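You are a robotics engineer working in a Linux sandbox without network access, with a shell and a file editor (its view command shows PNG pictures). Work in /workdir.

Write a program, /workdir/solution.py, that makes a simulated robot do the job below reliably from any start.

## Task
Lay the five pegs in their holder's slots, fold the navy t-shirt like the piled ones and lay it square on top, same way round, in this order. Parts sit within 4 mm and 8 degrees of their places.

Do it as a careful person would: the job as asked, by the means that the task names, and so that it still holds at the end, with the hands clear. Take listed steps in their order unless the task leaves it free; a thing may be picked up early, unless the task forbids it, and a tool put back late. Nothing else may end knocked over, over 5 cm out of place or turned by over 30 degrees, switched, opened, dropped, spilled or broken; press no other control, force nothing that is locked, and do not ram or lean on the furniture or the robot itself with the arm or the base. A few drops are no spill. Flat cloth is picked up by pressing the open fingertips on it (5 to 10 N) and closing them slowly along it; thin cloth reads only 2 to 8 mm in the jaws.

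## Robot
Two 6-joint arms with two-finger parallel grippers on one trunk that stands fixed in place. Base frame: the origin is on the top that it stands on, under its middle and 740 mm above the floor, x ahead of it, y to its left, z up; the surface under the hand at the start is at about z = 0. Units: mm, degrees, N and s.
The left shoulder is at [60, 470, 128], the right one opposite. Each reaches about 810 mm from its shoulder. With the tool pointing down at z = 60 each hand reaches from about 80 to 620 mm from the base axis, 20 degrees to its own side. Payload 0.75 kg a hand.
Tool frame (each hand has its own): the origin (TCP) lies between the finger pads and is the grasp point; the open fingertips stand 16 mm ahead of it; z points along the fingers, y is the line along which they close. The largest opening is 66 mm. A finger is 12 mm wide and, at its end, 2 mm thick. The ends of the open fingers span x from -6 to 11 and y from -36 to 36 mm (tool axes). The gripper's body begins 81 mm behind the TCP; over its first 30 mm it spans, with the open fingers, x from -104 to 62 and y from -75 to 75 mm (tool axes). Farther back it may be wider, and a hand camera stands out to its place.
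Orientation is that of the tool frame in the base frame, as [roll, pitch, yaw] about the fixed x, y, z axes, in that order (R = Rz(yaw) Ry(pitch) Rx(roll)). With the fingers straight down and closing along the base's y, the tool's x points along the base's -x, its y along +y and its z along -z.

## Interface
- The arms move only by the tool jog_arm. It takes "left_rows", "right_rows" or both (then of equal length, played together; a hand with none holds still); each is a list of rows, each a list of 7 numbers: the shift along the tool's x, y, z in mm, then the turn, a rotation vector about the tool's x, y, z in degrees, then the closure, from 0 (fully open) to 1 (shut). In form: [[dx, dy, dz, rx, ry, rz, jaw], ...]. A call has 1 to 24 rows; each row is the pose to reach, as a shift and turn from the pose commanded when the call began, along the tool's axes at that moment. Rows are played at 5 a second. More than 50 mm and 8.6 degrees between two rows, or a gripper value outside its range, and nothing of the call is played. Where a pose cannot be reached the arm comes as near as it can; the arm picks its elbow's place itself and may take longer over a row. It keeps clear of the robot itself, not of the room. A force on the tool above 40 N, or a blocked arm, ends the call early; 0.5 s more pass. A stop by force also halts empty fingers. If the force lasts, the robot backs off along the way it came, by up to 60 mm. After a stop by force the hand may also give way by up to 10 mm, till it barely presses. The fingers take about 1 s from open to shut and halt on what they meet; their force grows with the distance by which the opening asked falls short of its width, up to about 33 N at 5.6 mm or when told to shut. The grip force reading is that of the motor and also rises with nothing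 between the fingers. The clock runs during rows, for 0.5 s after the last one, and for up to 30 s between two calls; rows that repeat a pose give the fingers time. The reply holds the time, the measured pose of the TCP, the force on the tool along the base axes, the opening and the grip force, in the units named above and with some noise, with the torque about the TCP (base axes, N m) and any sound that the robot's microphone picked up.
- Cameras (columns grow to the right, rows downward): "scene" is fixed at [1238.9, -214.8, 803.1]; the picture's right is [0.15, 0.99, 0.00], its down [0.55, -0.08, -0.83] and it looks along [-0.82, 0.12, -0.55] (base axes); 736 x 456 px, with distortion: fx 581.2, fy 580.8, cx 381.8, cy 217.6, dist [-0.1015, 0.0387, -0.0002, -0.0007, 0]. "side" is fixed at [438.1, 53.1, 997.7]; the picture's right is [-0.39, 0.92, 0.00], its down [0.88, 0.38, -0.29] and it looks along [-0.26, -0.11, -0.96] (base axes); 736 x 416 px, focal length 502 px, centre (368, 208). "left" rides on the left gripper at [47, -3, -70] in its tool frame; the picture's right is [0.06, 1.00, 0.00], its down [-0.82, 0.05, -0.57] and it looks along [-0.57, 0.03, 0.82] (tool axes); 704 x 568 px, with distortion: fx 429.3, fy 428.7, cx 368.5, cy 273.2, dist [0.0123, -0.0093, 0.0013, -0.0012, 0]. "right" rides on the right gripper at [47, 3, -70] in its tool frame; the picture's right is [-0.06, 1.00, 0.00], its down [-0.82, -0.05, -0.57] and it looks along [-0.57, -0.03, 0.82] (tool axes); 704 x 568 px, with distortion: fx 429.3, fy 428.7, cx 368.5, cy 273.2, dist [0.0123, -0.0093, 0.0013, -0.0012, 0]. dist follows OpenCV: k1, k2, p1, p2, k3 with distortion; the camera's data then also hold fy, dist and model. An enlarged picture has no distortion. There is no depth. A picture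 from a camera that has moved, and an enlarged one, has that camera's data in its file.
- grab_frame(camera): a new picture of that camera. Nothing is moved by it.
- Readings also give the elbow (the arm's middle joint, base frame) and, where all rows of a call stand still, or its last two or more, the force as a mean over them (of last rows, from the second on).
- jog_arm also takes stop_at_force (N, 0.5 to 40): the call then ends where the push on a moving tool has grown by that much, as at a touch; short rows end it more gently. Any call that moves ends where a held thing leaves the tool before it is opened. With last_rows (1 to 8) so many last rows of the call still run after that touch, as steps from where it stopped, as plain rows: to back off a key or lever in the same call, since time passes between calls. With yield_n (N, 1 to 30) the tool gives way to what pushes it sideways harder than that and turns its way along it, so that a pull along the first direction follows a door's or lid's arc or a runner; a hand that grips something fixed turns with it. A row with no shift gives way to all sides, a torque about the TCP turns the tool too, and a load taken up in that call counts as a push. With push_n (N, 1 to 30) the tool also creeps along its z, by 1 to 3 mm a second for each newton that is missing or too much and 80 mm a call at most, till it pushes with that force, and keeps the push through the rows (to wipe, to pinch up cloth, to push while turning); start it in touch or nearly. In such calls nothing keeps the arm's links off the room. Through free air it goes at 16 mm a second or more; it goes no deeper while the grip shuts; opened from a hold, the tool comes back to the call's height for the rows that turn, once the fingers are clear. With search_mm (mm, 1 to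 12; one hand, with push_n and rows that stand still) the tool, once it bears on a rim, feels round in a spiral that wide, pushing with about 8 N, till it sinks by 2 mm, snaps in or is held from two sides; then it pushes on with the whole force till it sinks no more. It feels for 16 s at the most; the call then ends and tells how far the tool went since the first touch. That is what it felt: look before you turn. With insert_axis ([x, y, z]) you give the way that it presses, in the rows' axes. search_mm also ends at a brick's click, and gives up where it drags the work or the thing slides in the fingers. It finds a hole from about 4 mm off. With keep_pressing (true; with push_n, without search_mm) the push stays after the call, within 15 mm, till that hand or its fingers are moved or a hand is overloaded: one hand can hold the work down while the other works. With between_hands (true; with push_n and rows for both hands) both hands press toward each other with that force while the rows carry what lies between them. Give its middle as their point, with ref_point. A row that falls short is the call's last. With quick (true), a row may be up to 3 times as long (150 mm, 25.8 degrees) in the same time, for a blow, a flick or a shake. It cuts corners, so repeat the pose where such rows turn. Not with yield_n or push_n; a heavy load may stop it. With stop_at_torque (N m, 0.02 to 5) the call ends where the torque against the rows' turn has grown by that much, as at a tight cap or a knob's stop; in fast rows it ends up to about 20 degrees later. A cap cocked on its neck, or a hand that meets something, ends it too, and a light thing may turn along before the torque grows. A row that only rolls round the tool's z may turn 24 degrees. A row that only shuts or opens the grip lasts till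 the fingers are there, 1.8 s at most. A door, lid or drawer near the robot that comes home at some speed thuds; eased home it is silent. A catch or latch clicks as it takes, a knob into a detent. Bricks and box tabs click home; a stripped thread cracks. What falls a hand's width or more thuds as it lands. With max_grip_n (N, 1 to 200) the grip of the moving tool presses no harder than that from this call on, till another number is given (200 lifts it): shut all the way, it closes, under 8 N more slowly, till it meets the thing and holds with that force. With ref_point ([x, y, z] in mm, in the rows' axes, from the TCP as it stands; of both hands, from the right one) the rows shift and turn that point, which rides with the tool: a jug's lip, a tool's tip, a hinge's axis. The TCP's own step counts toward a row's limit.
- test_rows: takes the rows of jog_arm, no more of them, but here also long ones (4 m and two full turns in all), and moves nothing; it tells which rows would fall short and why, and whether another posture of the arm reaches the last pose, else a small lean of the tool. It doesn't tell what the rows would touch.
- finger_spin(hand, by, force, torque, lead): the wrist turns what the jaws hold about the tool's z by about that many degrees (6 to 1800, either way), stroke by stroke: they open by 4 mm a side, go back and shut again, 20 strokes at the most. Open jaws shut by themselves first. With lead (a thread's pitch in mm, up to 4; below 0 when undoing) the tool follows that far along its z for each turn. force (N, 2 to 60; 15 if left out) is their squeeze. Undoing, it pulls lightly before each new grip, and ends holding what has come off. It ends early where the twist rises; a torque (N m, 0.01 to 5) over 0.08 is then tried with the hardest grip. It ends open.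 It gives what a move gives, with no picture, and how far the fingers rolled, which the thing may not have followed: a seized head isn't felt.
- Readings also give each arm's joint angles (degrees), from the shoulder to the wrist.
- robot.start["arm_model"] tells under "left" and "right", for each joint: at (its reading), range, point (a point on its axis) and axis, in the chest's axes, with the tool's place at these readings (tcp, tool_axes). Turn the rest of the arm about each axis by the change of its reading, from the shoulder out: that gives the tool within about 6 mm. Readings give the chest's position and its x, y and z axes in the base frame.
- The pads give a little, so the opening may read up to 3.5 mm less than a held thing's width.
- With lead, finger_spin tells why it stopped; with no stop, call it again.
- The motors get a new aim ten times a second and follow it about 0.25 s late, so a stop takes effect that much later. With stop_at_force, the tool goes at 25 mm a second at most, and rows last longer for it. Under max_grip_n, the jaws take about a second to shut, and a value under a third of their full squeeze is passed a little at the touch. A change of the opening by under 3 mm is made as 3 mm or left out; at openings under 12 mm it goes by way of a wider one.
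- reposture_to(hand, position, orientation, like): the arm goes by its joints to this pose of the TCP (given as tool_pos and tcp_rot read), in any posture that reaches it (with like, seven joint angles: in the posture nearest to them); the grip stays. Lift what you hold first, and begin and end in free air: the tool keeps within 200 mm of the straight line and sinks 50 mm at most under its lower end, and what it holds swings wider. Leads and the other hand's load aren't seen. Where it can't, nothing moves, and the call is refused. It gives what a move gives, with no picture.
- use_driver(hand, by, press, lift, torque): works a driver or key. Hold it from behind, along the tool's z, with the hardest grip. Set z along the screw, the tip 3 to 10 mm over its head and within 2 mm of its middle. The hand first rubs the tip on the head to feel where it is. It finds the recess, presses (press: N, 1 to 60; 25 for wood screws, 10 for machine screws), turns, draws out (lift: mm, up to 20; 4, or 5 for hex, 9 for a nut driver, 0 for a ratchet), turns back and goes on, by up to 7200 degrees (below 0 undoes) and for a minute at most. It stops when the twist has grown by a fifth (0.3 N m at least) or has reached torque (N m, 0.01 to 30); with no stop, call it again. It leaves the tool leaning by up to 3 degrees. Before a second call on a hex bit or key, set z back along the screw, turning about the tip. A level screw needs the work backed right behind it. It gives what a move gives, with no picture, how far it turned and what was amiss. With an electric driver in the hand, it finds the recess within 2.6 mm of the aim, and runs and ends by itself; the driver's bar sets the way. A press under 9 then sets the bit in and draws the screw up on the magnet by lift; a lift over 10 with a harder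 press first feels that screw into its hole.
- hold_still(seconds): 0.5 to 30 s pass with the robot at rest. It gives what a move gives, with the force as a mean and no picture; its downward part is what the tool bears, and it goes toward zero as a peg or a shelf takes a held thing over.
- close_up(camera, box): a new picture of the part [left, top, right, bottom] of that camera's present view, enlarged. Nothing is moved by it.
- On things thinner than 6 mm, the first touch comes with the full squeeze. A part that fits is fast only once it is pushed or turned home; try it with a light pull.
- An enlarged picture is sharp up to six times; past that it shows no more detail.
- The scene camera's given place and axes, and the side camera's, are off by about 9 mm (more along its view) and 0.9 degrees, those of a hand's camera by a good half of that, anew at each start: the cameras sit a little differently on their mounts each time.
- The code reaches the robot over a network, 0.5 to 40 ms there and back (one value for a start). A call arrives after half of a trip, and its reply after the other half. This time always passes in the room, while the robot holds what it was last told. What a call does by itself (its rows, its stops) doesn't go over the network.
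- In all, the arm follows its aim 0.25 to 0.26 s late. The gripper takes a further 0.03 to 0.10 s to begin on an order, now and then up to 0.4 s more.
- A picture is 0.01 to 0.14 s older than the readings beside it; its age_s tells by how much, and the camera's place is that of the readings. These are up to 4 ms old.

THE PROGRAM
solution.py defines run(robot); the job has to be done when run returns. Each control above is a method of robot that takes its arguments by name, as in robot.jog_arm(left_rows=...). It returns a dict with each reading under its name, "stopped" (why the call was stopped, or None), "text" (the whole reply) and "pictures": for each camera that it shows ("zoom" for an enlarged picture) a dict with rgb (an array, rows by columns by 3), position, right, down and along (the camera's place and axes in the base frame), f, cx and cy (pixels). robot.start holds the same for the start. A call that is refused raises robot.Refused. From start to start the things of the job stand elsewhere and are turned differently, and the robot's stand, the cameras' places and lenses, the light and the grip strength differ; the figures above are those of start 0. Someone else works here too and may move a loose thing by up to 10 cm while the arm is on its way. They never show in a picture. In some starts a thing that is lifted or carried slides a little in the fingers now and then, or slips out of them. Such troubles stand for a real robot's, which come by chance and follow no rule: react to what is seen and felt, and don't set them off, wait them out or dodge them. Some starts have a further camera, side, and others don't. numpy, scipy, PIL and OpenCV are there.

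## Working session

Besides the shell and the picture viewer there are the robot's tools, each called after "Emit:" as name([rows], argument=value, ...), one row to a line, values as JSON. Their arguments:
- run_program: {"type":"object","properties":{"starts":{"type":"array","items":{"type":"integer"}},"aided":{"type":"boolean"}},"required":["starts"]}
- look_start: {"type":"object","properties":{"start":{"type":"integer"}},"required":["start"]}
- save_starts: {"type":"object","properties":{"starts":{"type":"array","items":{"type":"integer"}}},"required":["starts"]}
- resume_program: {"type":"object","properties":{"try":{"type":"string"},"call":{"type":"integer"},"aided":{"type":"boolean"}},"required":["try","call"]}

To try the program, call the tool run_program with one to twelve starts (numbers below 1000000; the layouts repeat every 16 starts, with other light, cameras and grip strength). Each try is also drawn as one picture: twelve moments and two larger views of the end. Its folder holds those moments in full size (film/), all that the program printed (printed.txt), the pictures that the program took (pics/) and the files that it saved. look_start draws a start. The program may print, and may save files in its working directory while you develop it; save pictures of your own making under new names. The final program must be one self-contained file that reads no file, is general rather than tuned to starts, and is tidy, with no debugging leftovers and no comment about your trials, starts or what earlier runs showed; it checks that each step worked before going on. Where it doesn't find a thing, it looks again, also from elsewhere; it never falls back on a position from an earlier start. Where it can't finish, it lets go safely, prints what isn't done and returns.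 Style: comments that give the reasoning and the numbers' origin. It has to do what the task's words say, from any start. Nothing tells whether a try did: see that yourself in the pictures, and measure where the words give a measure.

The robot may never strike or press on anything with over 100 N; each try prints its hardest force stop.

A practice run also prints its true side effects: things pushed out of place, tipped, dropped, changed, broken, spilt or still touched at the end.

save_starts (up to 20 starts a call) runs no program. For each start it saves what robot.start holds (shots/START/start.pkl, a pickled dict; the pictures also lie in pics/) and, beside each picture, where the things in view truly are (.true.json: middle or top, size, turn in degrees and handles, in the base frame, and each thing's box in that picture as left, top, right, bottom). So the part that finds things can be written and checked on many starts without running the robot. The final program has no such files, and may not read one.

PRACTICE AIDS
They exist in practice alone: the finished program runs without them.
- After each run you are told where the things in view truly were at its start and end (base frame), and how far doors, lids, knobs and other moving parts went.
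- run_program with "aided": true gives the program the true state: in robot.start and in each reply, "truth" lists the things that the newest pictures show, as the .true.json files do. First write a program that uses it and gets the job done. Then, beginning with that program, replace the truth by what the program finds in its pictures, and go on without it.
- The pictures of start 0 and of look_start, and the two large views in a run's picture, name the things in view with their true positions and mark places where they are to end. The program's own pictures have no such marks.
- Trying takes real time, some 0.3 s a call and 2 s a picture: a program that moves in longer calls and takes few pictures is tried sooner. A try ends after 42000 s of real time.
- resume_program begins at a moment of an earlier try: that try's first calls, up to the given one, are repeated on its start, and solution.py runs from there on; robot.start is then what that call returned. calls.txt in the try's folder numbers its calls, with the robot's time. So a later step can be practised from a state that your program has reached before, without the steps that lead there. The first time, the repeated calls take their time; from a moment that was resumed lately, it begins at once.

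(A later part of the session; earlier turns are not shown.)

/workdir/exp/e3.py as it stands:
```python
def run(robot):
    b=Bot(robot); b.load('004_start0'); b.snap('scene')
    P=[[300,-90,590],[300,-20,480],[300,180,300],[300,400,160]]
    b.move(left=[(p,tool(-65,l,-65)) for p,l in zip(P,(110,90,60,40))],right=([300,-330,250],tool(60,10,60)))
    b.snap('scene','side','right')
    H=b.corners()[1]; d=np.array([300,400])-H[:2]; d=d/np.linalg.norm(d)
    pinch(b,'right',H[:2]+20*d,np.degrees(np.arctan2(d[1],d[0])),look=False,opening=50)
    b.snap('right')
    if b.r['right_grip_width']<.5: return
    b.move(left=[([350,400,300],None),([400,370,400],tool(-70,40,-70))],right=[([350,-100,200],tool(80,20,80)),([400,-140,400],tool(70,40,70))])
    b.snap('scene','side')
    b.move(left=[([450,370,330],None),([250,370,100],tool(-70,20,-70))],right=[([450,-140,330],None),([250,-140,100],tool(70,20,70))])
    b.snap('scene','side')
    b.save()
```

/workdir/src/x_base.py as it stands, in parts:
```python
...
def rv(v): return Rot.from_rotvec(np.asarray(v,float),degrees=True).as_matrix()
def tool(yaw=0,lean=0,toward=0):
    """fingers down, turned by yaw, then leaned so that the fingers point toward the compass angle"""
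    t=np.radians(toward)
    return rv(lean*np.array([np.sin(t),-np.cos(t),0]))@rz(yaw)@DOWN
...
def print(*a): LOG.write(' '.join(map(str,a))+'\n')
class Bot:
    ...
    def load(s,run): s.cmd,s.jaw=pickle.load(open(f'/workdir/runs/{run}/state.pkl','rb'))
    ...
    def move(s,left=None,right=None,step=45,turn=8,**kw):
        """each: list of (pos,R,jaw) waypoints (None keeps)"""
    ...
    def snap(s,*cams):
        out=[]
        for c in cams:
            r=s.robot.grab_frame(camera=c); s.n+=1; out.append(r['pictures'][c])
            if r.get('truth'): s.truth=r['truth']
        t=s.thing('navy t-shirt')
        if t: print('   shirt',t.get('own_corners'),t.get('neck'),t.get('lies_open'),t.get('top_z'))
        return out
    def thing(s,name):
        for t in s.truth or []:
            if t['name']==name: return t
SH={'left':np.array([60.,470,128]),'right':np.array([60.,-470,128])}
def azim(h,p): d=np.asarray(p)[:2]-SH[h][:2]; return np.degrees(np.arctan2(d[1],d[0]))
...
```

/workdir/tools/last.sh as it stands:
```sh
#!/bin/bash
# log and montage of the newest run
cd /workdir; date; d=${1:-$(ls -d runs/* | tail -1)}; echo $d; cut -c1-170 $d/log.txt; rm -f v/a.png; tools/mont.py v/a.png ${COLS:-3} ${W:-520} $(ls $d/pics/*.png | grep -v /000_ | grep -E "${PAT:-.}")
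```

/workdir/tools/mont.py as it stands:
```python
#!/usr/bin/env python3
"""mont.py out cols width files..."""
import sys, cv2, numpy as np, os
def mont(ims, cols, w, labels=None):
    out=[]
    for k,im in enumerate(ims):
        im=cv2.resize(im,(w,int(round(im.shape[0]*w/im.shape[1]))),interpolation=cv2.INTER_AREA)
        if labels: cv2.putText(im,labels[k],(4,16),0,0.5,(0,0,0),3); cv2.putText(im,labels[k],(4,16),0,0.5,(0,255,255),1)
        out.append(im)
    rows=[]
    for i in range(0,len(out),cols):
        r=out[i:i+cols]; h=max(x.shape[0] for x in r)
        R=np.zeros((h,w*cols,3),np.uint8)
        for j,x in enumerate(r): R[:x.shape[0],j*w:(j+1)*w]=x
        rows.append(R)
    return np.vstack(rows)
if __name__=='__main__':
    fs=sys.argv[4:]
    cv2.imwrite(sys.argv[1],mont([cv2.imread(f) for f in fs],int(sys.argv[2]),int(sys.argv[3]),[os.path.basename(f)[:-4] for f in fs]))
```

```bash
/workdir/tools/last.sh
```

```text
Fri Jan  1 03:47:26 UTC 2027
runs/007_start0
   shirt [[343.0, 140.0, 325.0], [356.0, 82.0, 162.0], [307.0, 128.0, 204.0], [324.0, 131.0, 722.0]] [336.0, 32.0, 462.0] 0.13 724.0
#3 t=21.6 w=80 l p=[296.4 399.6 150.5] err=[-3.6 -0.4 -9.5] rot=[-1.3 -0.8  0. ] F=[ 0.8 -0.5  1.7] w=3.1 g=33.2
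#3 t=21.6 w=80 r p=[ 298.  -331.3  244. ] err=[-2.  -1.3 -6. ] rot=[ 0.7  0.2 -0.2] F=[-1.4 -1.2 -1.1] w=66.1 g=0.0
   shirt [[250.0, 101.0, 9.0], [363.0, -54.0, 23.0], [268.0, -23.0, 24.0], [303.0, 382.0, 166.0]] [324.0, 208.0, 34.0] 0.37 166.0
#7 t=24.3 w=115 r p=[363.1 -31.8  30.3] err=[ 2.8  2.4 -1.7] rot=[ 0.5 -0.3 -0.3] F=[ 0.4 -0.6  1.9] w=49.3 g=0.0
#8 t=25.2 w=126 r p=[362.2 -33.7  17. ] err=[4.8 2.9 1.3] rot=[ 0.7 -0.7 -0.3] F=[0.2 2.  9.6] w=49.0 g=0.1
   STOP stopped in row 7 (right hand): the held thing left the tool; the commanded pose is now the measured one ['stopped in row 7 (right hand): the held thing left the t
#9 t=28.5 w=166 r p=[365.3 -33.8  18. ] err=[ 0.  0. -4.] rot=[ 1.1 -1.2 -0.4] F=[ 0.  -0.3  2.5] w=7.3 g=0.0
   shirt [[250.0, 101.0, 9.0], [364.0, -43.0, 30.0], [268.0, -22.0, 25.0], [302.0, 382.0, 165.0]] [319.0, 205.0, 29.0] 0.36 165.0
#11 t=31.1 w=200 l p=[393.4 376.1 389.1] err=[ -6.6   6.1 -10.9] rot=[-1.2  0.1  0.2] F=[-3.3  0.5 -4.6] w=3.1 g=32.7
#11 t=31.1 w=200 r p=[ 388.  -147.7  385.6] err=[-12.   -7.7 -14.4] rot=[ 0.7 -0.4  0.1] F=[-0.7  1.  -3.3] w=2.1 g=33.2
   shirt [[350.0, 57.0, 203.0], [386.0, -158.0, 386.0], [368.0, 13.0, 49.0], [399.0, 360.0, 403.0]] [368.0, 278.0, 154.0] 0.18 403.0
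#14 t=33.5 w=234 l p=[247.9 368.3  92.4] err=[-2.1 -1.7 -7.6] rot=[-1.3 -0.7  0.1] F=[ 2.6 -0.8  1. ] w=3.1 g=33.5
#14 t=33.5 w=234 r p=[ 249.3 -141.5  100.2] err=[-0.7 -1.5  0.2] rot=[ 1.9 -1.6 -0.3] F=[0.9 0.2 0.1] w=2.1 g=33.4
   shirt [[287.0, 53.0, 2.0], [247.0, -147.0, 107.0], [366.0, 13.0, 1.0], [255.0, 349.0, 101.0]] [386.0, 282.0, 4.0] 0.43 112.0
```

View /workdir/v/a.png

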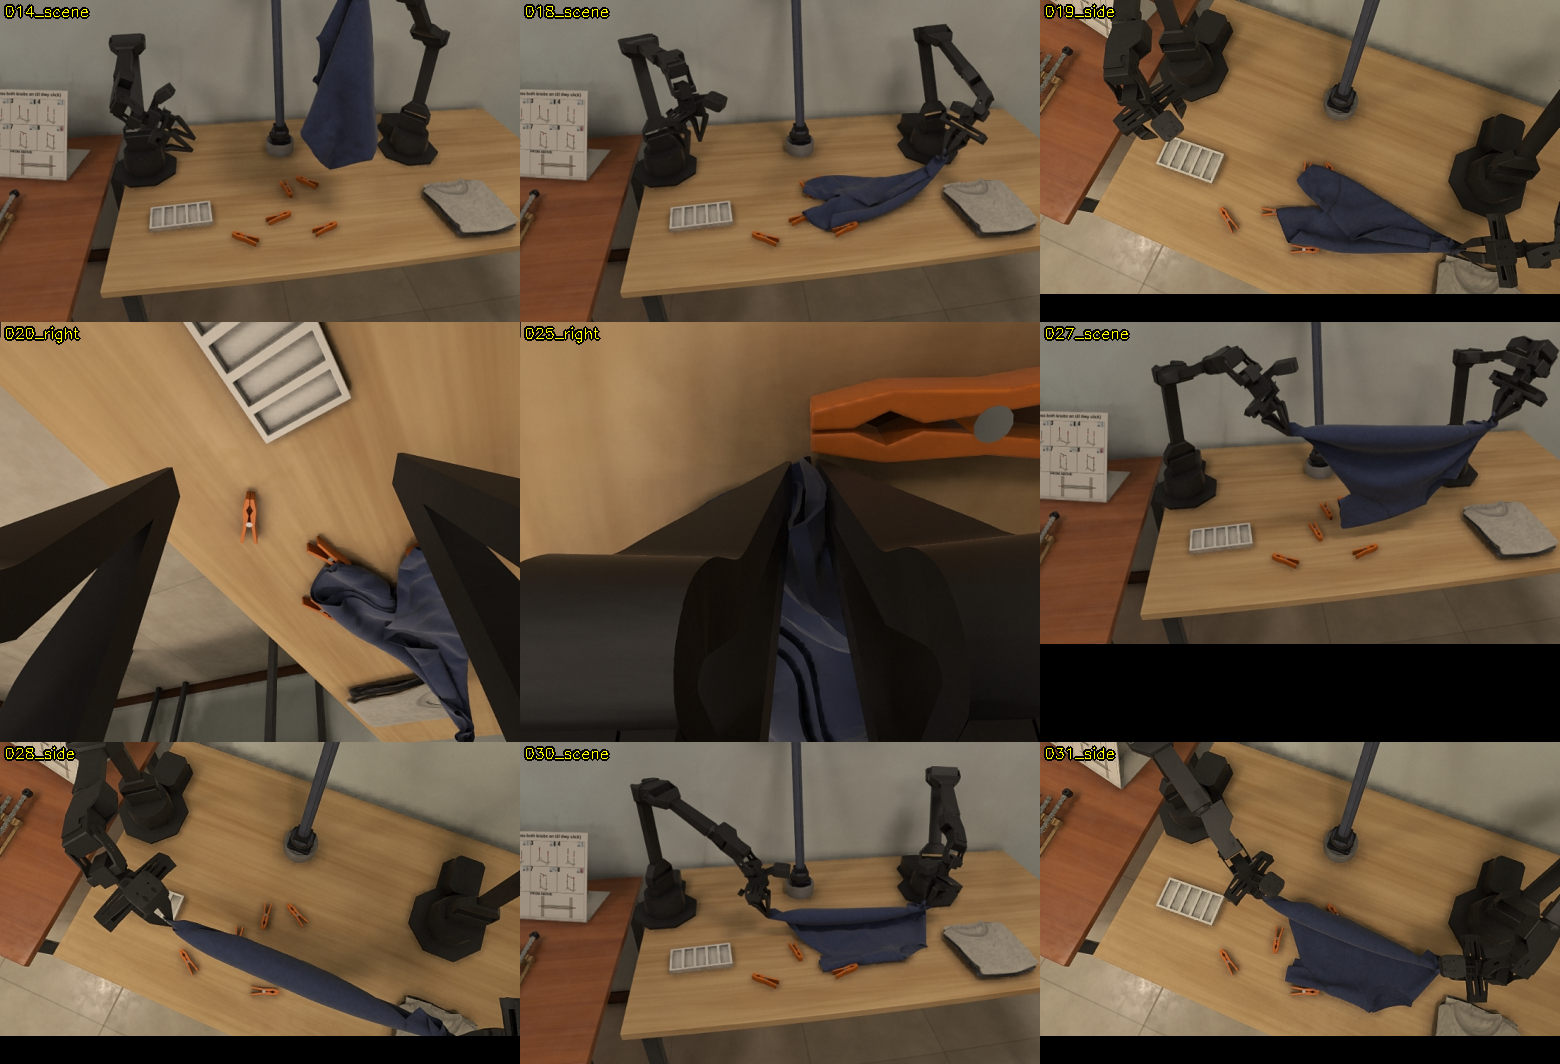

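```bash
cd /workdir
cat > exp/c1.py <<'EOF'
def run(robot):
    b=Bot(robot); rng=np.random.default_rng(1); D=[]
    T=robot.start['truth']; pts=np.array([t['centre'] for t in T if t['name'] in('line peg','peg holder')]); hold=np.array(b.thing('peg holder')['centre']); mid=pts.mean(0)
    def shot(h):
        p=b.snap(h)[0]; D.append((h,p,{k:v for k,v in b.r.items() if k not in('pictures','text')},b.cmd[h]))
    b.move(left=([300,450,330],tool(0,20,0)),right=([300,-450,330],tool(0,20,0)))
    D.append(('scene',b.snap('scene')[0],None,None))
    for h in ('right','left'):
        n=0
        while n<(22 if h=='right' else 12):
            aim=(hold if n%2==0 and h=='right' else mid)+rng.normal(0,25,3)*[1,1,0]
            yaw=azim(h,aim)+rng.uniform(-100,100); R=rv([*rng.normal(0,14,2),0])@tool(yaw,rng.uniform(-20,10),yaw)
            along=R@np.array([-.45,0,.89]); dist=rng.uniform(220,420)
            p=aim-along*dist-R@[47,0,-70]; w=p-199.7*R[:,2]-SH[h]
            if not 250<np.linalg.norm(w)<580 or p[2]<130 or np.hypot(p[0],p[1])<220 or p[0]<170 or np.hypot(*w[:2])<180: continue
            el=np.degrees(np.arctan2(w[2],np.hypot(*w[:2]))); fore=90-el+np.degrees(np.arccos(np.linalg.norm(w)/606))
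            if np.degrees(np.arccos(R[2,2]))-fore>110: continue
            b.move(**{h:(p,R)}); shot(h); n+=1
        b.move(**{h:([300,450*(1 if h=='left' else -1),330],tool(0,20,0))})
    for c in (hold,pts[1],pts[2]):
        R=tool(azim('right',c),-35,azim('right',c)); cam=np.array([c[0],c[1],260 if c is hold else 170])
        b.move(right=(cam-R@[47,0,-70]+20*R[:,0]*[-1,-1,0],R)); shot('right')
    pickle.dump((D,T,robot.start['arm_model']),open('data.pkl','wb'))
EOF
cat src/x_base.py exp/c1.py > solution.py
```

```text
(no output)
```

Emit:
run_program(starts=[0,5,8,3], aided=true)

```text
start 0: the program ran to its end; ended at 104 s after 79 calls; force stops 0; side effects: none; picture: runs/008_start0/film.png
truly, at the start (base frame, mm): peg holder middle [325.0, -342.0, 8.0], turned -177.0 degrees; line peg middle [430.0, 59.0, 8.0], turned 112.0 degrees; line peg middle [368.0, -62.0, 8.0], turned 111.0 degrees; line peg middle [438.0, -167.0, 8.0], turned -122.0 degrees; line peg middle [212.0, 54.0, 8.0], turned -133.0 degrees; line peg middle [240.0, -16.0, 8.0], turned 10.0 degrees; navy t-shirt middle [371.0, 252.0, 26.0], its own corners (two of the hem, then the upper outer ends) [[427.0, 272.0, 6.0], [398.0, 227.0, 2.0], [363.0, 286.0, 1.0], [363.0, 106.0, 7.0]], the middle of its top edge [329.0, 216.0, 2.0], 20% lying open
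truly, at the end (base frame, mm): peg holder middle [325.0, -342.0, 8.0], turned -177.0 degrees; line peg middle [430.0, 59.0, 8.0], turned 112.0 degrees; line peg middle [368.0, -62.0, 8.0], turned 111.0 degrees; line peg middle [438.0, -167.0, 8.0], turned -122.0 degrees; line peg middle [212.0, 54.0, 8.0], turned -133.0 degrees; line peg middle [240.0, -16.0, 8.0], turned 10.0 degrees; navy t-shirt middle [371.0, 252.0, 26.0], its own corners (two of the hem, then the upper outer ends) [[427.0, 272.0, 6.0], [398.0, 227.0, 2.0], [363.0, 286.0, 1.0], [363.0, 106.0, 7.0]], the middle of its top edge [329.0, 216.0, 2.0], 20% lying open; piled t-shirt middle [412.0, 508.0, 31.0], turned 94.0 degrees; piled t-shirt middle [399.0, 513.0, 10.0], turned 91.0 degrees

start 5: the program ran to its end; ended at 94 s after 78 calls; force stops 0; side effects: none; picture: runs/008_start5/film.png
truly, at the start (base frame, mm): peg holder middle [322.0, -246.0, 8.0], turned 167.0 degrees; line peg middle [490.0, -350.0, 8.0], turned -163.0 degrees; line peg middle [506.0, -2.0, 8.0], turned -54.0 degrees; line peg middle [228.0, -193.0, 8.0], turned -87.0 degrees; line peg middle [384.0, -68.0, 8.0], turned -24.0 degrees; line peg middle [246.0, -27.0, 8.0], turned 114.0 degrees; navy t-shirt middle [294.0, 174.0, 26.0], its own corners (two of the hem, then the upper outer ends) [[354.0, 176.0, 6.0], [313.0, 141.0, 2.0], [297.0, 209.0, 1.0], [244.0, 37.0, 7.0]], the middle of its top edge [243.0, 152.0, 2.0], 21% lying open
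truly, at the end (base frame, mm): peg holder middle [322.0, -246.0, 8.0], turned 167.0 degrees; line peg middle [490.0, -350.0, 8.0], turned -163.0 degrees; line peg middle [506.0, -2.0, 8.0], turned -54.0 degrees; line peg middle [228.0, -193.0, 8.0], turned -87.0 degrees; line peg middle [384.0, -68.0, 8.0], turned -24.0 degrees; line peg middle [246.0, -27.0, 8.0], turned 114.0 degrees; navy t-shirt middle [294.0, 174.0, 26.0], its own corners (two of the hem, then the upper outer ends) [[354.0, 176.0, 6.0], [313.0, 141.0, 2.0], [297.0, 209.0, 1.0], [244.0, 37.0, 7.0]], the middle of its top edge [243.0, 152.0, 2.0], 21% lying open; piled t-shirt middle [352.0, 448.0, 31.0], turned 96.0 degrees; piled t-shirt middle [338.0, 451.0, 10.0], turned 94.0 degrees

start 8: the program ran to its end; ended at 100 s after 79 calls; force stops 0; side effects: none; picture: runs/008_start8/film.png
truly, at the start (base frame, mm): peg holder middle [375.0, -324.0, 8.0], turned 176.0 degrees; line peg middle [379.0, -74.0, 8.0], turned 19.0 degrees; line peg middle [503.0, 4.0, 8.0], turned 150.0 degrees; line peg middle [266.0, 80.0, 8.0], turned 125.0 degrees; line peg middle [240.0, -19.0, 8.0], turned 86.0 degrees; line peg middle [217.0, -120.0, 8.0], turned -73.0 degrees; navy t-shirt middle [278.0, 218.0, 26.0], its own corners (two of the hem, then the upper outer ends) [[333.0, 241.0, 6.0], [307.0, 194.0, 2.0], [268.0, 251.0, 1.0], [286.0, 75.0, 9.0]], the middle of its top edge [238.0, 180.0, 2.0], 20% lying open
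truly, at the end (base frame, mm): peg holder middle [375.0, -324.0, 8.0], turned 176.0 degrees; line peg middle [379.0, -74.0, 8.0], turned 19.0 degrees; line peg middle [503.0, 4.0, 8.0], turned 150.0 degrees; line peg middle [266.0, 80.0, 8.0], turned 125.0 degrees; line peg middle [240.0, -19.0, 8.0], turned 86.0 degrees; line peg middle [217.0, -120.0, 8.0], turned -73.0 degrees; navy t-shirt middle [278.0, 218.0, 26.0], its own corners (two of the hem, then the upper outer ends) [[333.0, 241.0, 6.0], [307.0, 194.0, 2.0], [268.0, 251.0, 1.0], [286.0, 75.0, 9.0]], the middle of its top edge [238.0, 180.0, 2.0], 20% lying open; piled t-shirt middle [330.0, 520.0, 31.0], turned 84.0 degrees; piled t-shirt middle [322.0, 534.0, 10.0], turned 81.0 degrees

start 3: the program ran to its end; ended at 112 s after 80 calls; force stops 0; side effects: none; picture: runs/008_start3/film.png
truly, at the start (base frame, mm): peg holder middle [198.0, -179.0, 8.0], turned -139.0 degrees; line peg middle [472.0, 63.0, 8.0], turned -109.0 degrees; line peg middle [285.0, -34.0, 8.0], turned 39.0 degrees; line peg middle [451.0, -218.0, 8.0], turned -175.0 degrees; line peg middle [340.0, 57.0, 8.0], turned -174.0 degrees; line peg middle [382.0, -121.0, 8.0], turned -122.0 degrees; navy t-shirt middle [361.0, 252.0, 26.0], its own corners (two of the hem, then the upper outer ends) [[416.0, 276.0, 6.0], [390.0, 228.0, 2.0], [351.0, 285.0, 1.0], [365.0, 106.0, 7.0]], the middle of its top edge [322.0, 213.0, 2.0], 21% lying open; piled t-shirt middle [309.0, 539.0, 31.0], turned 83.0 degrees
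truly, at the end (base frame, mm): peg holder middle [198.0, -179.0, 8.0], turned -139.0 degrees; line peg middle [472.0, 63.0, 8.0], turned -109.0 degrees; line peg middle [285.0, -34.0, 8.0], turned 39.0 degrees; line peg middle [451.0, -218.0, 8.0], turned -175.0 degrees; line peg middle [340.0, 57.0, 8.0], turned -174.0 degrees; line peg middle [382.0, -121.0, 8.0], turned -122.0 degrees; navy t-shirt middle [361.0, 252.0, 26.0], its own corners (two of the hem, then the upper outer ends) [[416.0, 276.0, 6.0], [390.0, 228.0, 2.0], [351.0, 285.0, 1.0], [365.0, 106.0, 7.0]], the middle of its top edge [322.0, 213.0, 2.0], 21% lying open; piled t-shirt middle [309.0, 539.0, 31.0], turned 83.0 degrees; piled t-shirt middle [301.0, 554.0, 10.0], turned 80.0 degrees
```

```bash
cd /workdir; grep -h STOP runs/008*/log.txt | cut -c1-200; tools/mont.py v/a.png 3 520 $(ls runs/008_start5/pics/*.png | tail -6)
```

```text
   STOP None ['right hand out of reach, approached as far as the arm can: row 5 (row 5: joint 5 at its end (1 is at the shoulder); short by 31.0 mm and 2.0 degrees)']
   STOP None ['right hand out of reach, approached as far as the arm can: row 3 (row 3: joint 5 at its end (1 is at the shoulder); short by 11.0 mm and 0.0 degrees)']
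   STOP None ['right hand out of reach, approached as far as the arm can: row 1 (row 1: joint 5 at its end (1 is at the shoulder); short by 23.0 mm and 2.0 degrees)']
   STOP None ['right hand out of reach, approached as far as the arm can: row 8 (row 8: joint 5 at its end (1 is at the shoulder); short by 26.0 mm and 8.0 degrees)']
   STOP None ['right hand out of reach, approached as far as the arm can: row 4 (row 4: joint 5 at its end (1 is at the shoulder); short by 21.0 mm and 2.0 degrees)']
   STOP None ['right hand out of reach, approached as far as the arm can: row 1 (row 1: joint 5 at its end (1 is at the shoulder); short by 35.0 mm and 1.0 degrees)']
```

View /workdir/v/a.png

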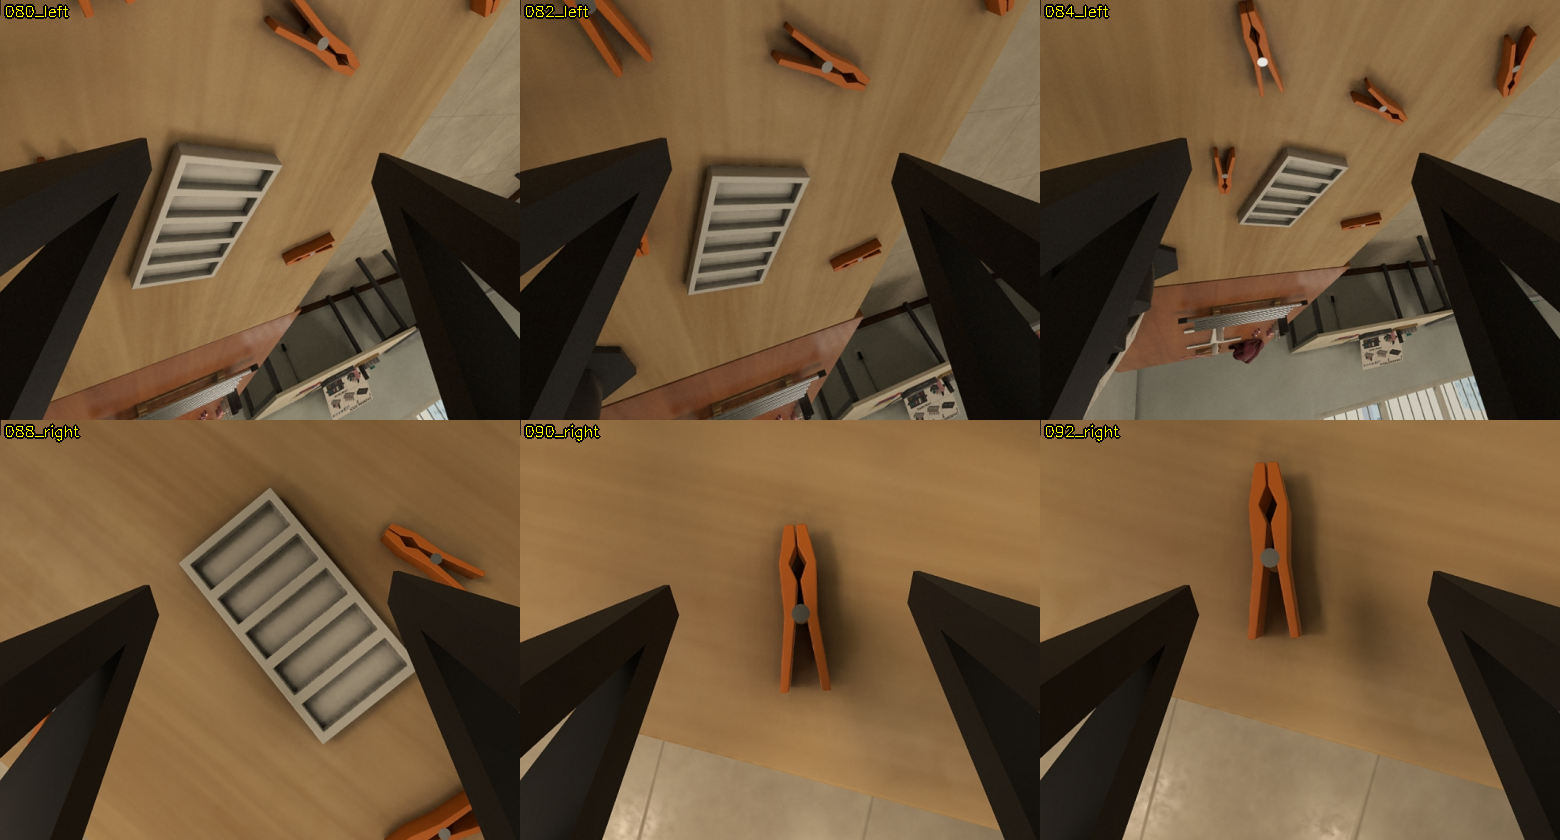

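```bash
cd /workdir
python3 - <<'EOF'
import cv2, numpy as np, pickle
D,T,_=pickle.load(open('runs/008_start5/data.pkl','rb'))
def undist(p,uv):
    K=np.array([[p['f'],0,p['cx']],[0,p['fy'],p['cy']],[0,0,1]]); return cv2.undistort(p['rgb'],K,np.array(p['dist']))
im=undist(D[-3][1],0)[:,:,::-1]
c=np.array([[270,68],[414,250],[323,323],[180,143]],'f4')*704/520
g=cv2.cvtColor(np.ascontiguousarray(im),cv2.COLOR_BGR2HSV)[...,1]
c=cv2.cornerSubPix(g,c.reshape(-1,1,2).copy(),(5,5),(-1,-1),(3,30,.01)).reshape(-1,2); print(c)
s=5
H=cv2.getPerspectiveTransform(c,(np.array([[0,0],[176,0],[176,92],[0,92]],'f4')+10)*s)
a=cv2.warpPerspective(np.ascontiguousarray(im),H,(196*s,112*s),flags=cv2.INTER_CUBIC)
G=a.astype(float).mean(2)
for prof in (G[40*s:70*s].mean(0),G[:,90*s:105*s].mean(1)):
    d=np.gradient(prof); 
    from scipy.signal import find_peaks
    print([(round(i/s-10,1),int(np.sign(d[i]))) for i in find_peaks(abs(d),height=2.5,distance=5)[0]])
im2=np.ascontiguousarray(undist(D[-2][1],0)[:,:,::-1])
b=cv2.resize(im2[120:390,310:450],None,fx=3,fy=3,interpolation=cv2.INTER_CUBIC)
b=cv2.rotate(b,cv2.ROTATE_90_CLOCKWISE)
W=np.zeros((112*s+420,980,3),np.uint8); W[:112*s]=a; W[112*s:,:810]=b
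cv2.imwrite('v/a.png',W)
print(D[-2][1]['position'],D[-2][1]['along'])
for i in (0,5,8,3):
    D,T,_=pickle.load(open(f'runs/008_start{i}/data.pkl','rb')); print({k:v for k,v in D[1][1].items() if k in('f','fy','cx','cy','dist')})
EOF
```

```text
[[365.47342  90.68129]
 [562.13043 338.42856]
 [437.06433 437.68558]
 [241.6372  193.47337]]
[(np.float64(0.0), 1), (np.float64(6.4), -1), (np.float64(14.4), 1), (np.float64(31.4), 1), (np.float64(39.2), -1), (np.float64(41.2), -1), (np.float64(46.4), 1), (np.float64(64.6), 1), (np.float64(72.6), -1), (np.float64(73.6), -1), (np.float64(78.8), 1), (np.float64(98.4), 1), (np.float64(107.0), -1), (np.float64(112.2), 1), (np.float64(132.0), 1), (np.float64(133.4), 1), (np.float64(141.8), -1), (np.float64(145.8), 1), (np.float64(163.2), -1), (np.float64(169.0), 1), (np.float64(176.2), -1)]
[(np.float64(-3.6), -1), (np.float64(-2.4), 1), (np.float64(3.0), 1), (np.float64(4.0), -1), (np.float64(81.0), -1), (np.float64(84.4), 1), (np.float64(85.8), 1), (np.float64(92.0), -1), (np.float64(93.0), 1)]
[ 505.7 -342.8  160.6] [ 0.0036 -0.0228 -0.9998]
{'f': 429.3, 'cx': 368.5, 'cy': 273.2, 'fy': 428.7, 'dist': array([ 0.0123, -0.0093,  0.0013, -0.0012,  0.    ])}
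{'f': 429.3, 'cx': 368.5, 'cy': 273.2, 'fy': 428.7, 'dist': array([ 0.0123, -0.0093,  0.0013, -0.0012,  0.    ])}
{'f': 429.3, 'cx': 368.5, 'cy': 273.2, 'fy': 428.7, 'dist': array([ 0.0123, -0.0093,  0.0013, -0.0012,  0.    ])}
{'f': 429.3, 'cx': 368.5, 'cy': 273.2, 'fy': 428.7, 'dist': array([ 0.0123, -0.0093,  0.0013, -0.0012,  0.    ])}
```

View /workdir/v/a.png

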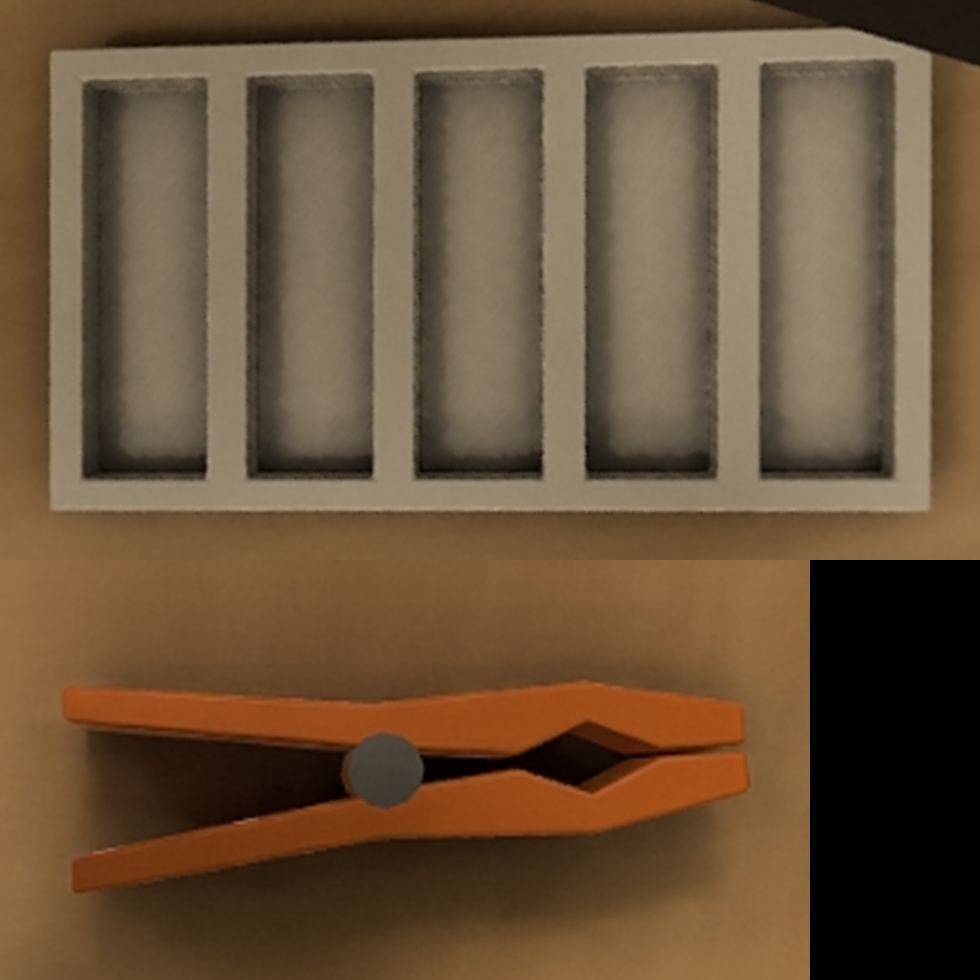

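```bash
cd /workdir
cat > tools/cal1.py <<'EOF'
import cv2, numpy as np, pickle, sys
from scipy.spatial.transform import Rotation as Rot
from scipy.optimize import least_squares
from scipy.ndimage import map_coordinates
np.set_printoptions(precision=2,suppress=True,linewidth=200)
def rz(a): return Rot.from_euler('z',a,degrees=True).as_matrix()
def proj(p,pos,R,P):
    c=(P-pos)@R; x=c[...,0]/c[...,2]; y=c[...,1]/c[...,2]
    k1,k2,p1,p2,k3=p['dist']; r=x*x+y*y; g=1+k1*r+k2*r*r
    x,y=x*g+2*p1*x*y+p2*(r+2*x*x), y*g+p1*(r+2*y*y)+2*p2*x*y
    return np.stack([p['f']*x+p['cx'],p['fy']*y+p['cy']],-1)
def camR(p): return Rot.from_matrix(np.column_stack([p['right'],p['down'],p['along']])).as_matrix()
def holder_edges(L=80,W=26,P=34):
    pts=[];nrm=[]
    def rect(cy,a,b,s):
        for t in np.linspace(-a+4,a-4,9):
            for g in(-1,1): pts.append([t,cy+g*b,15]); nrm.append([0,g*s,0])
        for t in np.linspace(-b+4,b-4,3 if s<0 else 17):
            for g in(-1,1): pts.append([g*a,cy+t,15]); nrm.append([g*s,0,0])
    rect(0,46,88,1)
    for i in range(-2,3): rect(i*P,L/2,W/2,-1)
    return np.array(pts,float),np.array(nrm,float)
def measure(p,pos,R,P,N,rng):
    B=cv2.GaussianBlur(p['rgb'][...,2].astype('f4'),(0,0),.7)
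    u=proj(p,pos,R,P); t=proj(p,pos,R,P+np.cross(N,[0,0,1]))-u; n=np.stack([t[:,1],-t[:,0]],1); n/=np.linalg.norm(n,axis=1)[:,None]
    n*=np.sign(((proj(p,pos,R,P+N)-u)*n).sum(1))[:,None]
    s=np.arange(-rng,rng+.1,.25); q=u[:,None]+s[None,:,None]*n[:,None]
    v=map_coordinates(B,[q[...,1],q[...,0]],order=1,cval=np.nan); g=-np.gradient(v,axis=1)*4
    g=cv2.GaussianBlur(np.nan_to_num(g),(5,1),0)
    k=g.argmax(1); m=g.max(1); top=np.nanpercentile(v[:,:4],70)
    ok=(m>.03*top)&(k>0)&(k<len(s)-1)&~np.isnan(v).any(1)&(np.nanmax(v,1)>.75*top)
    return u+s[k][:,None]*n,n,ok
def masks(p):
    im=cv2.GaussianBlur(p['rgb'].astype('f4'),(0,0),.8)+4; a=np.log(im[...,0]/im[...,1]); b=np.log(im[...,2]/im[...,0])
    w=(b<-.5)&(im[...,1]>60); a0=np.median(a[w]); b0=np.median(b[w])
    return (a>a0+.22)&(im[...,0]>45),(b>b0+.33)&(im[...,1]>55)
PEG=np.array([[-38,11.5],[-3,7.5],[20,8.4],[38,4.9]]); PEG=np.vstack([PEG,PEG[::-1]*[1,-1]])
def holder_pose(p,h):
    c=np.array(h['centre'])*[1,1,0]; Q=rz(h['yaw']); P,N=holder_edges(); P=P@Q.T+c; N=N@Q.T
    pos=np.array(p['position']); R=camR(p)
    B=cv2.GaussianBlur(p['rgb'][...,2].astype('f4'),(0,0),1.5)
    # coarse: turn the camera till the rims are brightest
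    u1=proj(p,pos,R,P-2.5*N); u2=proj(p,pos,R,P+2.5*N); best=(-1e9,)
    if (u1.min(0)<-30).any() or (u1.max(0)>[734,600]).any(): return
    m=u1.mean(0)
    for a in np.radians(np.arange(-6,6.1,1.5)):
      for sc in (.96,1,1.04):
        M=sc*np.array([[np.cos(a),-np.sin(a)],[np.sin(a),np.cos(a)]]); K=np.zeros((900,1000),'f4')
        v1=(u1-m)@M.T+m; v2=(u2-m)@M.T+m
        sh=np.stack(np.meshgrid(np.arange(-44,45,2),np.arange(-44,45,2)),-1).reshape(-1,1,2)
        def at(v): 
            q=(v+sh).round().astype(int); return B[q[...,1].clip(0,567),q[...,0].clip(0,703)]
        sco=np.clip(at(v1)-at(v2),-20,20).mean(1); k=sco.argmax()
        if sco[k]>best[0]: best=(sco[k],v1+sh[k])
    def un(x): return pos+x[:3],Rot.from_rotvec(x[3:],degrees=True).as_matrix()@R
    x=least_squares(lambda x:np.r_[(proj(p,*un(x),P-2.5*N)-best[1]).ravel(),x[:3]*3],np.zeros(6)).x
    for rng in(5,4,3,2,2):
        e,n,ok=measure(p,*un(x),P,N,rng)
        if ok.sum()<90: return
        r=least_squares(lambda x:((proj(p,*un(x),P)-e)*n).sum(1)[ok],x,loss='cauchy',f_scale=.5); x=r.x
    return x,P[ok],e[ok],n[ok],np.median(abs(r.fun)),ok
if __name__=='__main__':
  for st in (0,5,8,3):
    D,T,AM=pickle.load(open(f'runs/008_start{st}/data.pkl','rb')); h=[t for t in T if t['name']=='peg holder'][0]; out=[]
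    for k,(hand,p,r,cmd) in enumerate(D):
        if hand=='scene': continue
        o=holder_pose(p,h)
        if o and o[4]<.45 and len(o[1])>120:
            x=o[0]; tcp=np.array(r[hand+'_tool_pos']); dR=Rot.from_rotvec(x[3:],degrees=True).as_matrix(); dt=p['position']+x[:3]+dR@(tcp-p['position'])-tcp
            Rt=Rot.from_euler('xyz',r[hand+'_tcp_rot'],degrees=True).as_matrix()
            if st in(0,5): print(st,k,hand[0],len(o[1]),round(o[4],2),'dTCP',dt.round(0),'rot tool',(Rt.T@x[3:]).round(1),np.round(r[hand+'_joint angles']))
            out.append((k,hand,o))
    pickle.dump(out,open(f'v/hp{st}.pkl','wb'))
EOF
python3 tools/cal1.py 2>&1 | grep -v Warn
```

```text
  ok=(m>.03*top)&(k>0)&(k<len(s)-1)&~np.isnan(v).any(1)&(np.nanmax(v,1)>.75*top)
0 1 r 172 0.23 dTCP [1. 1. 0.] rot tool [-3.6  2.1 -5.2] [  -7.    4.    0.  100.   17.   87. -127.]
0 2 r 161 0.24 dTCP [ 5. -7.  5.] rot tool [ 2.2 -2.2 -4.3] [ 68.  11.   0.  62.   1. 109.  61.]
0 3 r 144 0.18 dTCP [-2. -8.  0.] rot tool [ 4.  -1.8 -3.9] [ 12. -21.   0. 107.  14. 109.  36.]
0 5 r 172 0.01 dTCP [-6. -7. -3.] rot tool [ 3.6 -2.6 -4.9] [ 12. -21.   0. 100.  22. 103.  47.]
0 7 r 172 0.24 dTCP [9. 1. 6.] rot tool [ 0.4  2.7 -3.2] [ 39.   5.   0.  72. -23. 123. -55.]
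0 9 r 172 0.25 dTCP [ 4. -1.  3.] rot tool [-0.4  3.9 -4.7] [ 10.  -1.   0.  98.  -0.  93. -82.]
0 11 r 172 0.01 dTCP [ 4. -1.  4.] rot tool [ 2.6  2.9 -3.3] [ 20.  -7.   0.  88.  -5. 114. -39.]
0 13 r 172 0.24 dTCP [ 4. -8.  4.] rot tool [ 3.6 -1.7 -4.3] [ 41.  -4.   0.  93.   1. 108.  36.]
0 15 r 171 0.02 dTCP [5. 1. 3.] rot tool [-2.8  2.7 -4.6] [   8.   -4.    0.   95.   -2.   95. -112.]
0 17 r 172 0.12 dTCP [ 6. -3.  8.] rot tool [ 0.2 -3.6 -4.9] [ 72.  -6.   0. 106. -12.  98. 100.]
0 19 r 172 0.24 dTCP [ 2. -8.  1.] rot tool [ 3.5 -1.5 -3.9] [ 35. -25.   0.  98.   4. 113.  33.]
0 23 l 171 0.26 dTCP [ 1.  7. -6.] rot tool [ 0.9  1.1 -2.6] [ 33.  40.   0.  51.  33.  98. -72.]
0 25 l 168 0.25 dTCP [ 5.  8. -5.] rot tool [ 0.5  1.1 -2.6] [ 49.  19.   0.  69.   8.  84. -61.]
0 26 l 148 0.24 dTCP [12.  8.  1.] rot tool [ 0.8  0.5 -2.9] [ 66.  -1.   0.  91. -23.  65. -72.]
0 27 l 170 0.25 dTCP [ 3. 11. -3.] rot tool [ 0.   1.6 -2.1] [ 51.  25.   0.  71.  12.  77. -39.]
0 28 l 166 0.24 dTCP [ 7.  7. -4.] rot tool [ 1.1  0.6 -2.4] [ 43.  16.   0.  75.  12.  73. -86.]
0 34 l 172 0.24 dTCP [ 3. 11. -2.] rot tool [ 0.   1.5 -2.7] [ 50.  16.   0.  65.   5.  95. -38.]
0 35 r 159 0.25 dTCP [ 7. -6.  4.] rot tool [ 3.8  1.4 -3.6] [ 25.  13.   0.  91.   0. 110.  -0.]
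0 37 r 143 0.25 dTCP [ 9. -3.  3.] rot tool [ 4.   0.8 -4.2] [ 41.  17.   0.  93.   3. 104.   4.]
5 1 r 172 0.25 dTCP [-1. -0. -8.] rot tool [-3.2 -0.9 -0.4] [  10.    9.    0.   94.   18.   85. -125.]
5 3 r 172 0.24 dTCP [  3.  -7. -11.] rot tool [ 3.  -0.9 -0.1] [ 59. -15.   0.  91.   2. 104.  67.]
5 4 r 172 0.24 dTCP [-4. -7. -8.] rot tool [3.  0.  0.3] [ 42.   3.   0.  82.  14. 108.  40.]
5 5 r 172 0.04 dTCP [  7.  -8. -10.] rot tool [ 1.6 -2.6 -0.8] [ 72.  -7.   0.  98.  -8.  81. 116.]
5 7 r 172 0.22 dTCP [ -3.  -2. -10.] rot tool [ 2.9 -0.3 -0.5] [ 33. -14.   0.  94.  19.  99.  53.]
5 8 r 172 0.24 dTCP [ 1. -8. -9.] rot tool [ 2.7 -0.2 -0.3] [ 56.   5.   0.  73.   2. 102.  57.]
5 9 r 172 0.23 dTCP [ 1. -5. -8.] rot tool [-2.8  1.3 -0.4] [ 25.   4.   0.  91.   1.  90. -81.]
5 11 r 172 0.24 dTCP [ 1. -6. -6.] rot tool [-1.1  2.6  0.2] [ 30.   5.   0.  75.  -2. 117. -42.]
5 13 r 172 0.01 dTCP [-2. -9. -6.] rot tool [2.9 0.5 0.2] [ 50.   7.   0.  79.   2. 111.  32.]
5 15 r 167 0.01 dTCP [ 2. -6. -8.] rot tool [-3.2 -0.4 -0.1] [  24.    7.    0.   81.   -0.   99. -110.]
5 17 r 172 0.21 dTCP [ -0.  -3. -10.] rot tool [ 2.1  1.9 -0.4] [ 27. -32.   0. 116.  11.  90.  11.]
5 18 r 172 0.02 dTCP [-2. -8. -9.] rot tool [2.7 0.6 0.2] [ 51.   2.   0.  71.   5. 113.  28.]
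5 19 r 167 0.24 dTCP [ -4.  -3. -10.] rot tool [ 3.  -0.6  0.1] [ 33. -14.   0.  87.  17. 111.  57.]
5 22 r 145 0.25 dTCP [ 5. -9. -9.] rot tool [ 2.5 -1.4 -1. ] [64.  3.  0. 97. -5. 76. 85.]
5 23 l 172 0.01 dTCP [ 1. -0. -0.] rot tool [ 0.4 -1.9  0.5] [ 66.  14.   0.  71. -23.  70. -74.]
5 24 l 172 0.25 dTCP [ 2. -1.  3.] rot tool [-0.4 -2.1  0.9] [ 46.  31.   0.  50.  10.  82. -81.]
5 25 l 172 0.01 dTCP [-2.  1.  3.] rot tool [0.4 1.3 0. ] [66. 11.  0. 79. 16. 59. 79.]
5 26 l 148 0.2 dTCP [-2.  2.  2.] rot tool [1.6 0.6 1.1] [62. 22.  0. 54.  7. 92. 30.]
5 27 l 171 0.24 dTCP [ 3. -1.  3.] rot tool [ 0.2 -2.   0.4] [ 54.  30.   0.  54.   3.  72. -70.]
5 28 l 171 0.03 dTCP [3. 0. 1.] rot tool [ 0.2 -1.7 -0. ] [ 58.  28.   0.  68. -15.  58. -72.]
5 29 l 160 0.2 dTCP [-1. -2. -1.] rot tool [-1.8 -1.6 -0.3] [  48.   34.    0.   58.   15.   58. -100.]
5 30 l 172 0.25 dTCP [ 2. -0.  2.] rot tool [ 1.  -1.8  0.7] [ 59.  36.   0.  53.   6.  78. -41.]
5 31 l 171 0.23 dTCP [-1.  1.  1.] rot tool [1.5 0.6 0.7] [72. 23.  0. 63. -2. 79. 26.]
5 32 l 171 0.22 dTCP [ 2.  3. -2.] rot tool [1.7 0.3 0.2] [ 76.  33.   0.  63. -28.  68.   3.]
5 33 l 171 0.23 dTCP [ 2.  2. -1.] rot tool [ 1.5 -0.4  0.3] [ 72.  30.   0.  64. -20.  70. -12.]
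5 34 l 172 0.05 dTCP [ 0.  1. -0.] rot tool [ 1.2  0.  -0.2] [ 75.  -1.   0. 100. -16.  56.   2.]
5 35 r 170 0.25 dTCP [-0. -9. -1.] rot tool [1.3 2.4 0.2] [ 40.  24.   0.  74.  -0. 117.   0.]
```

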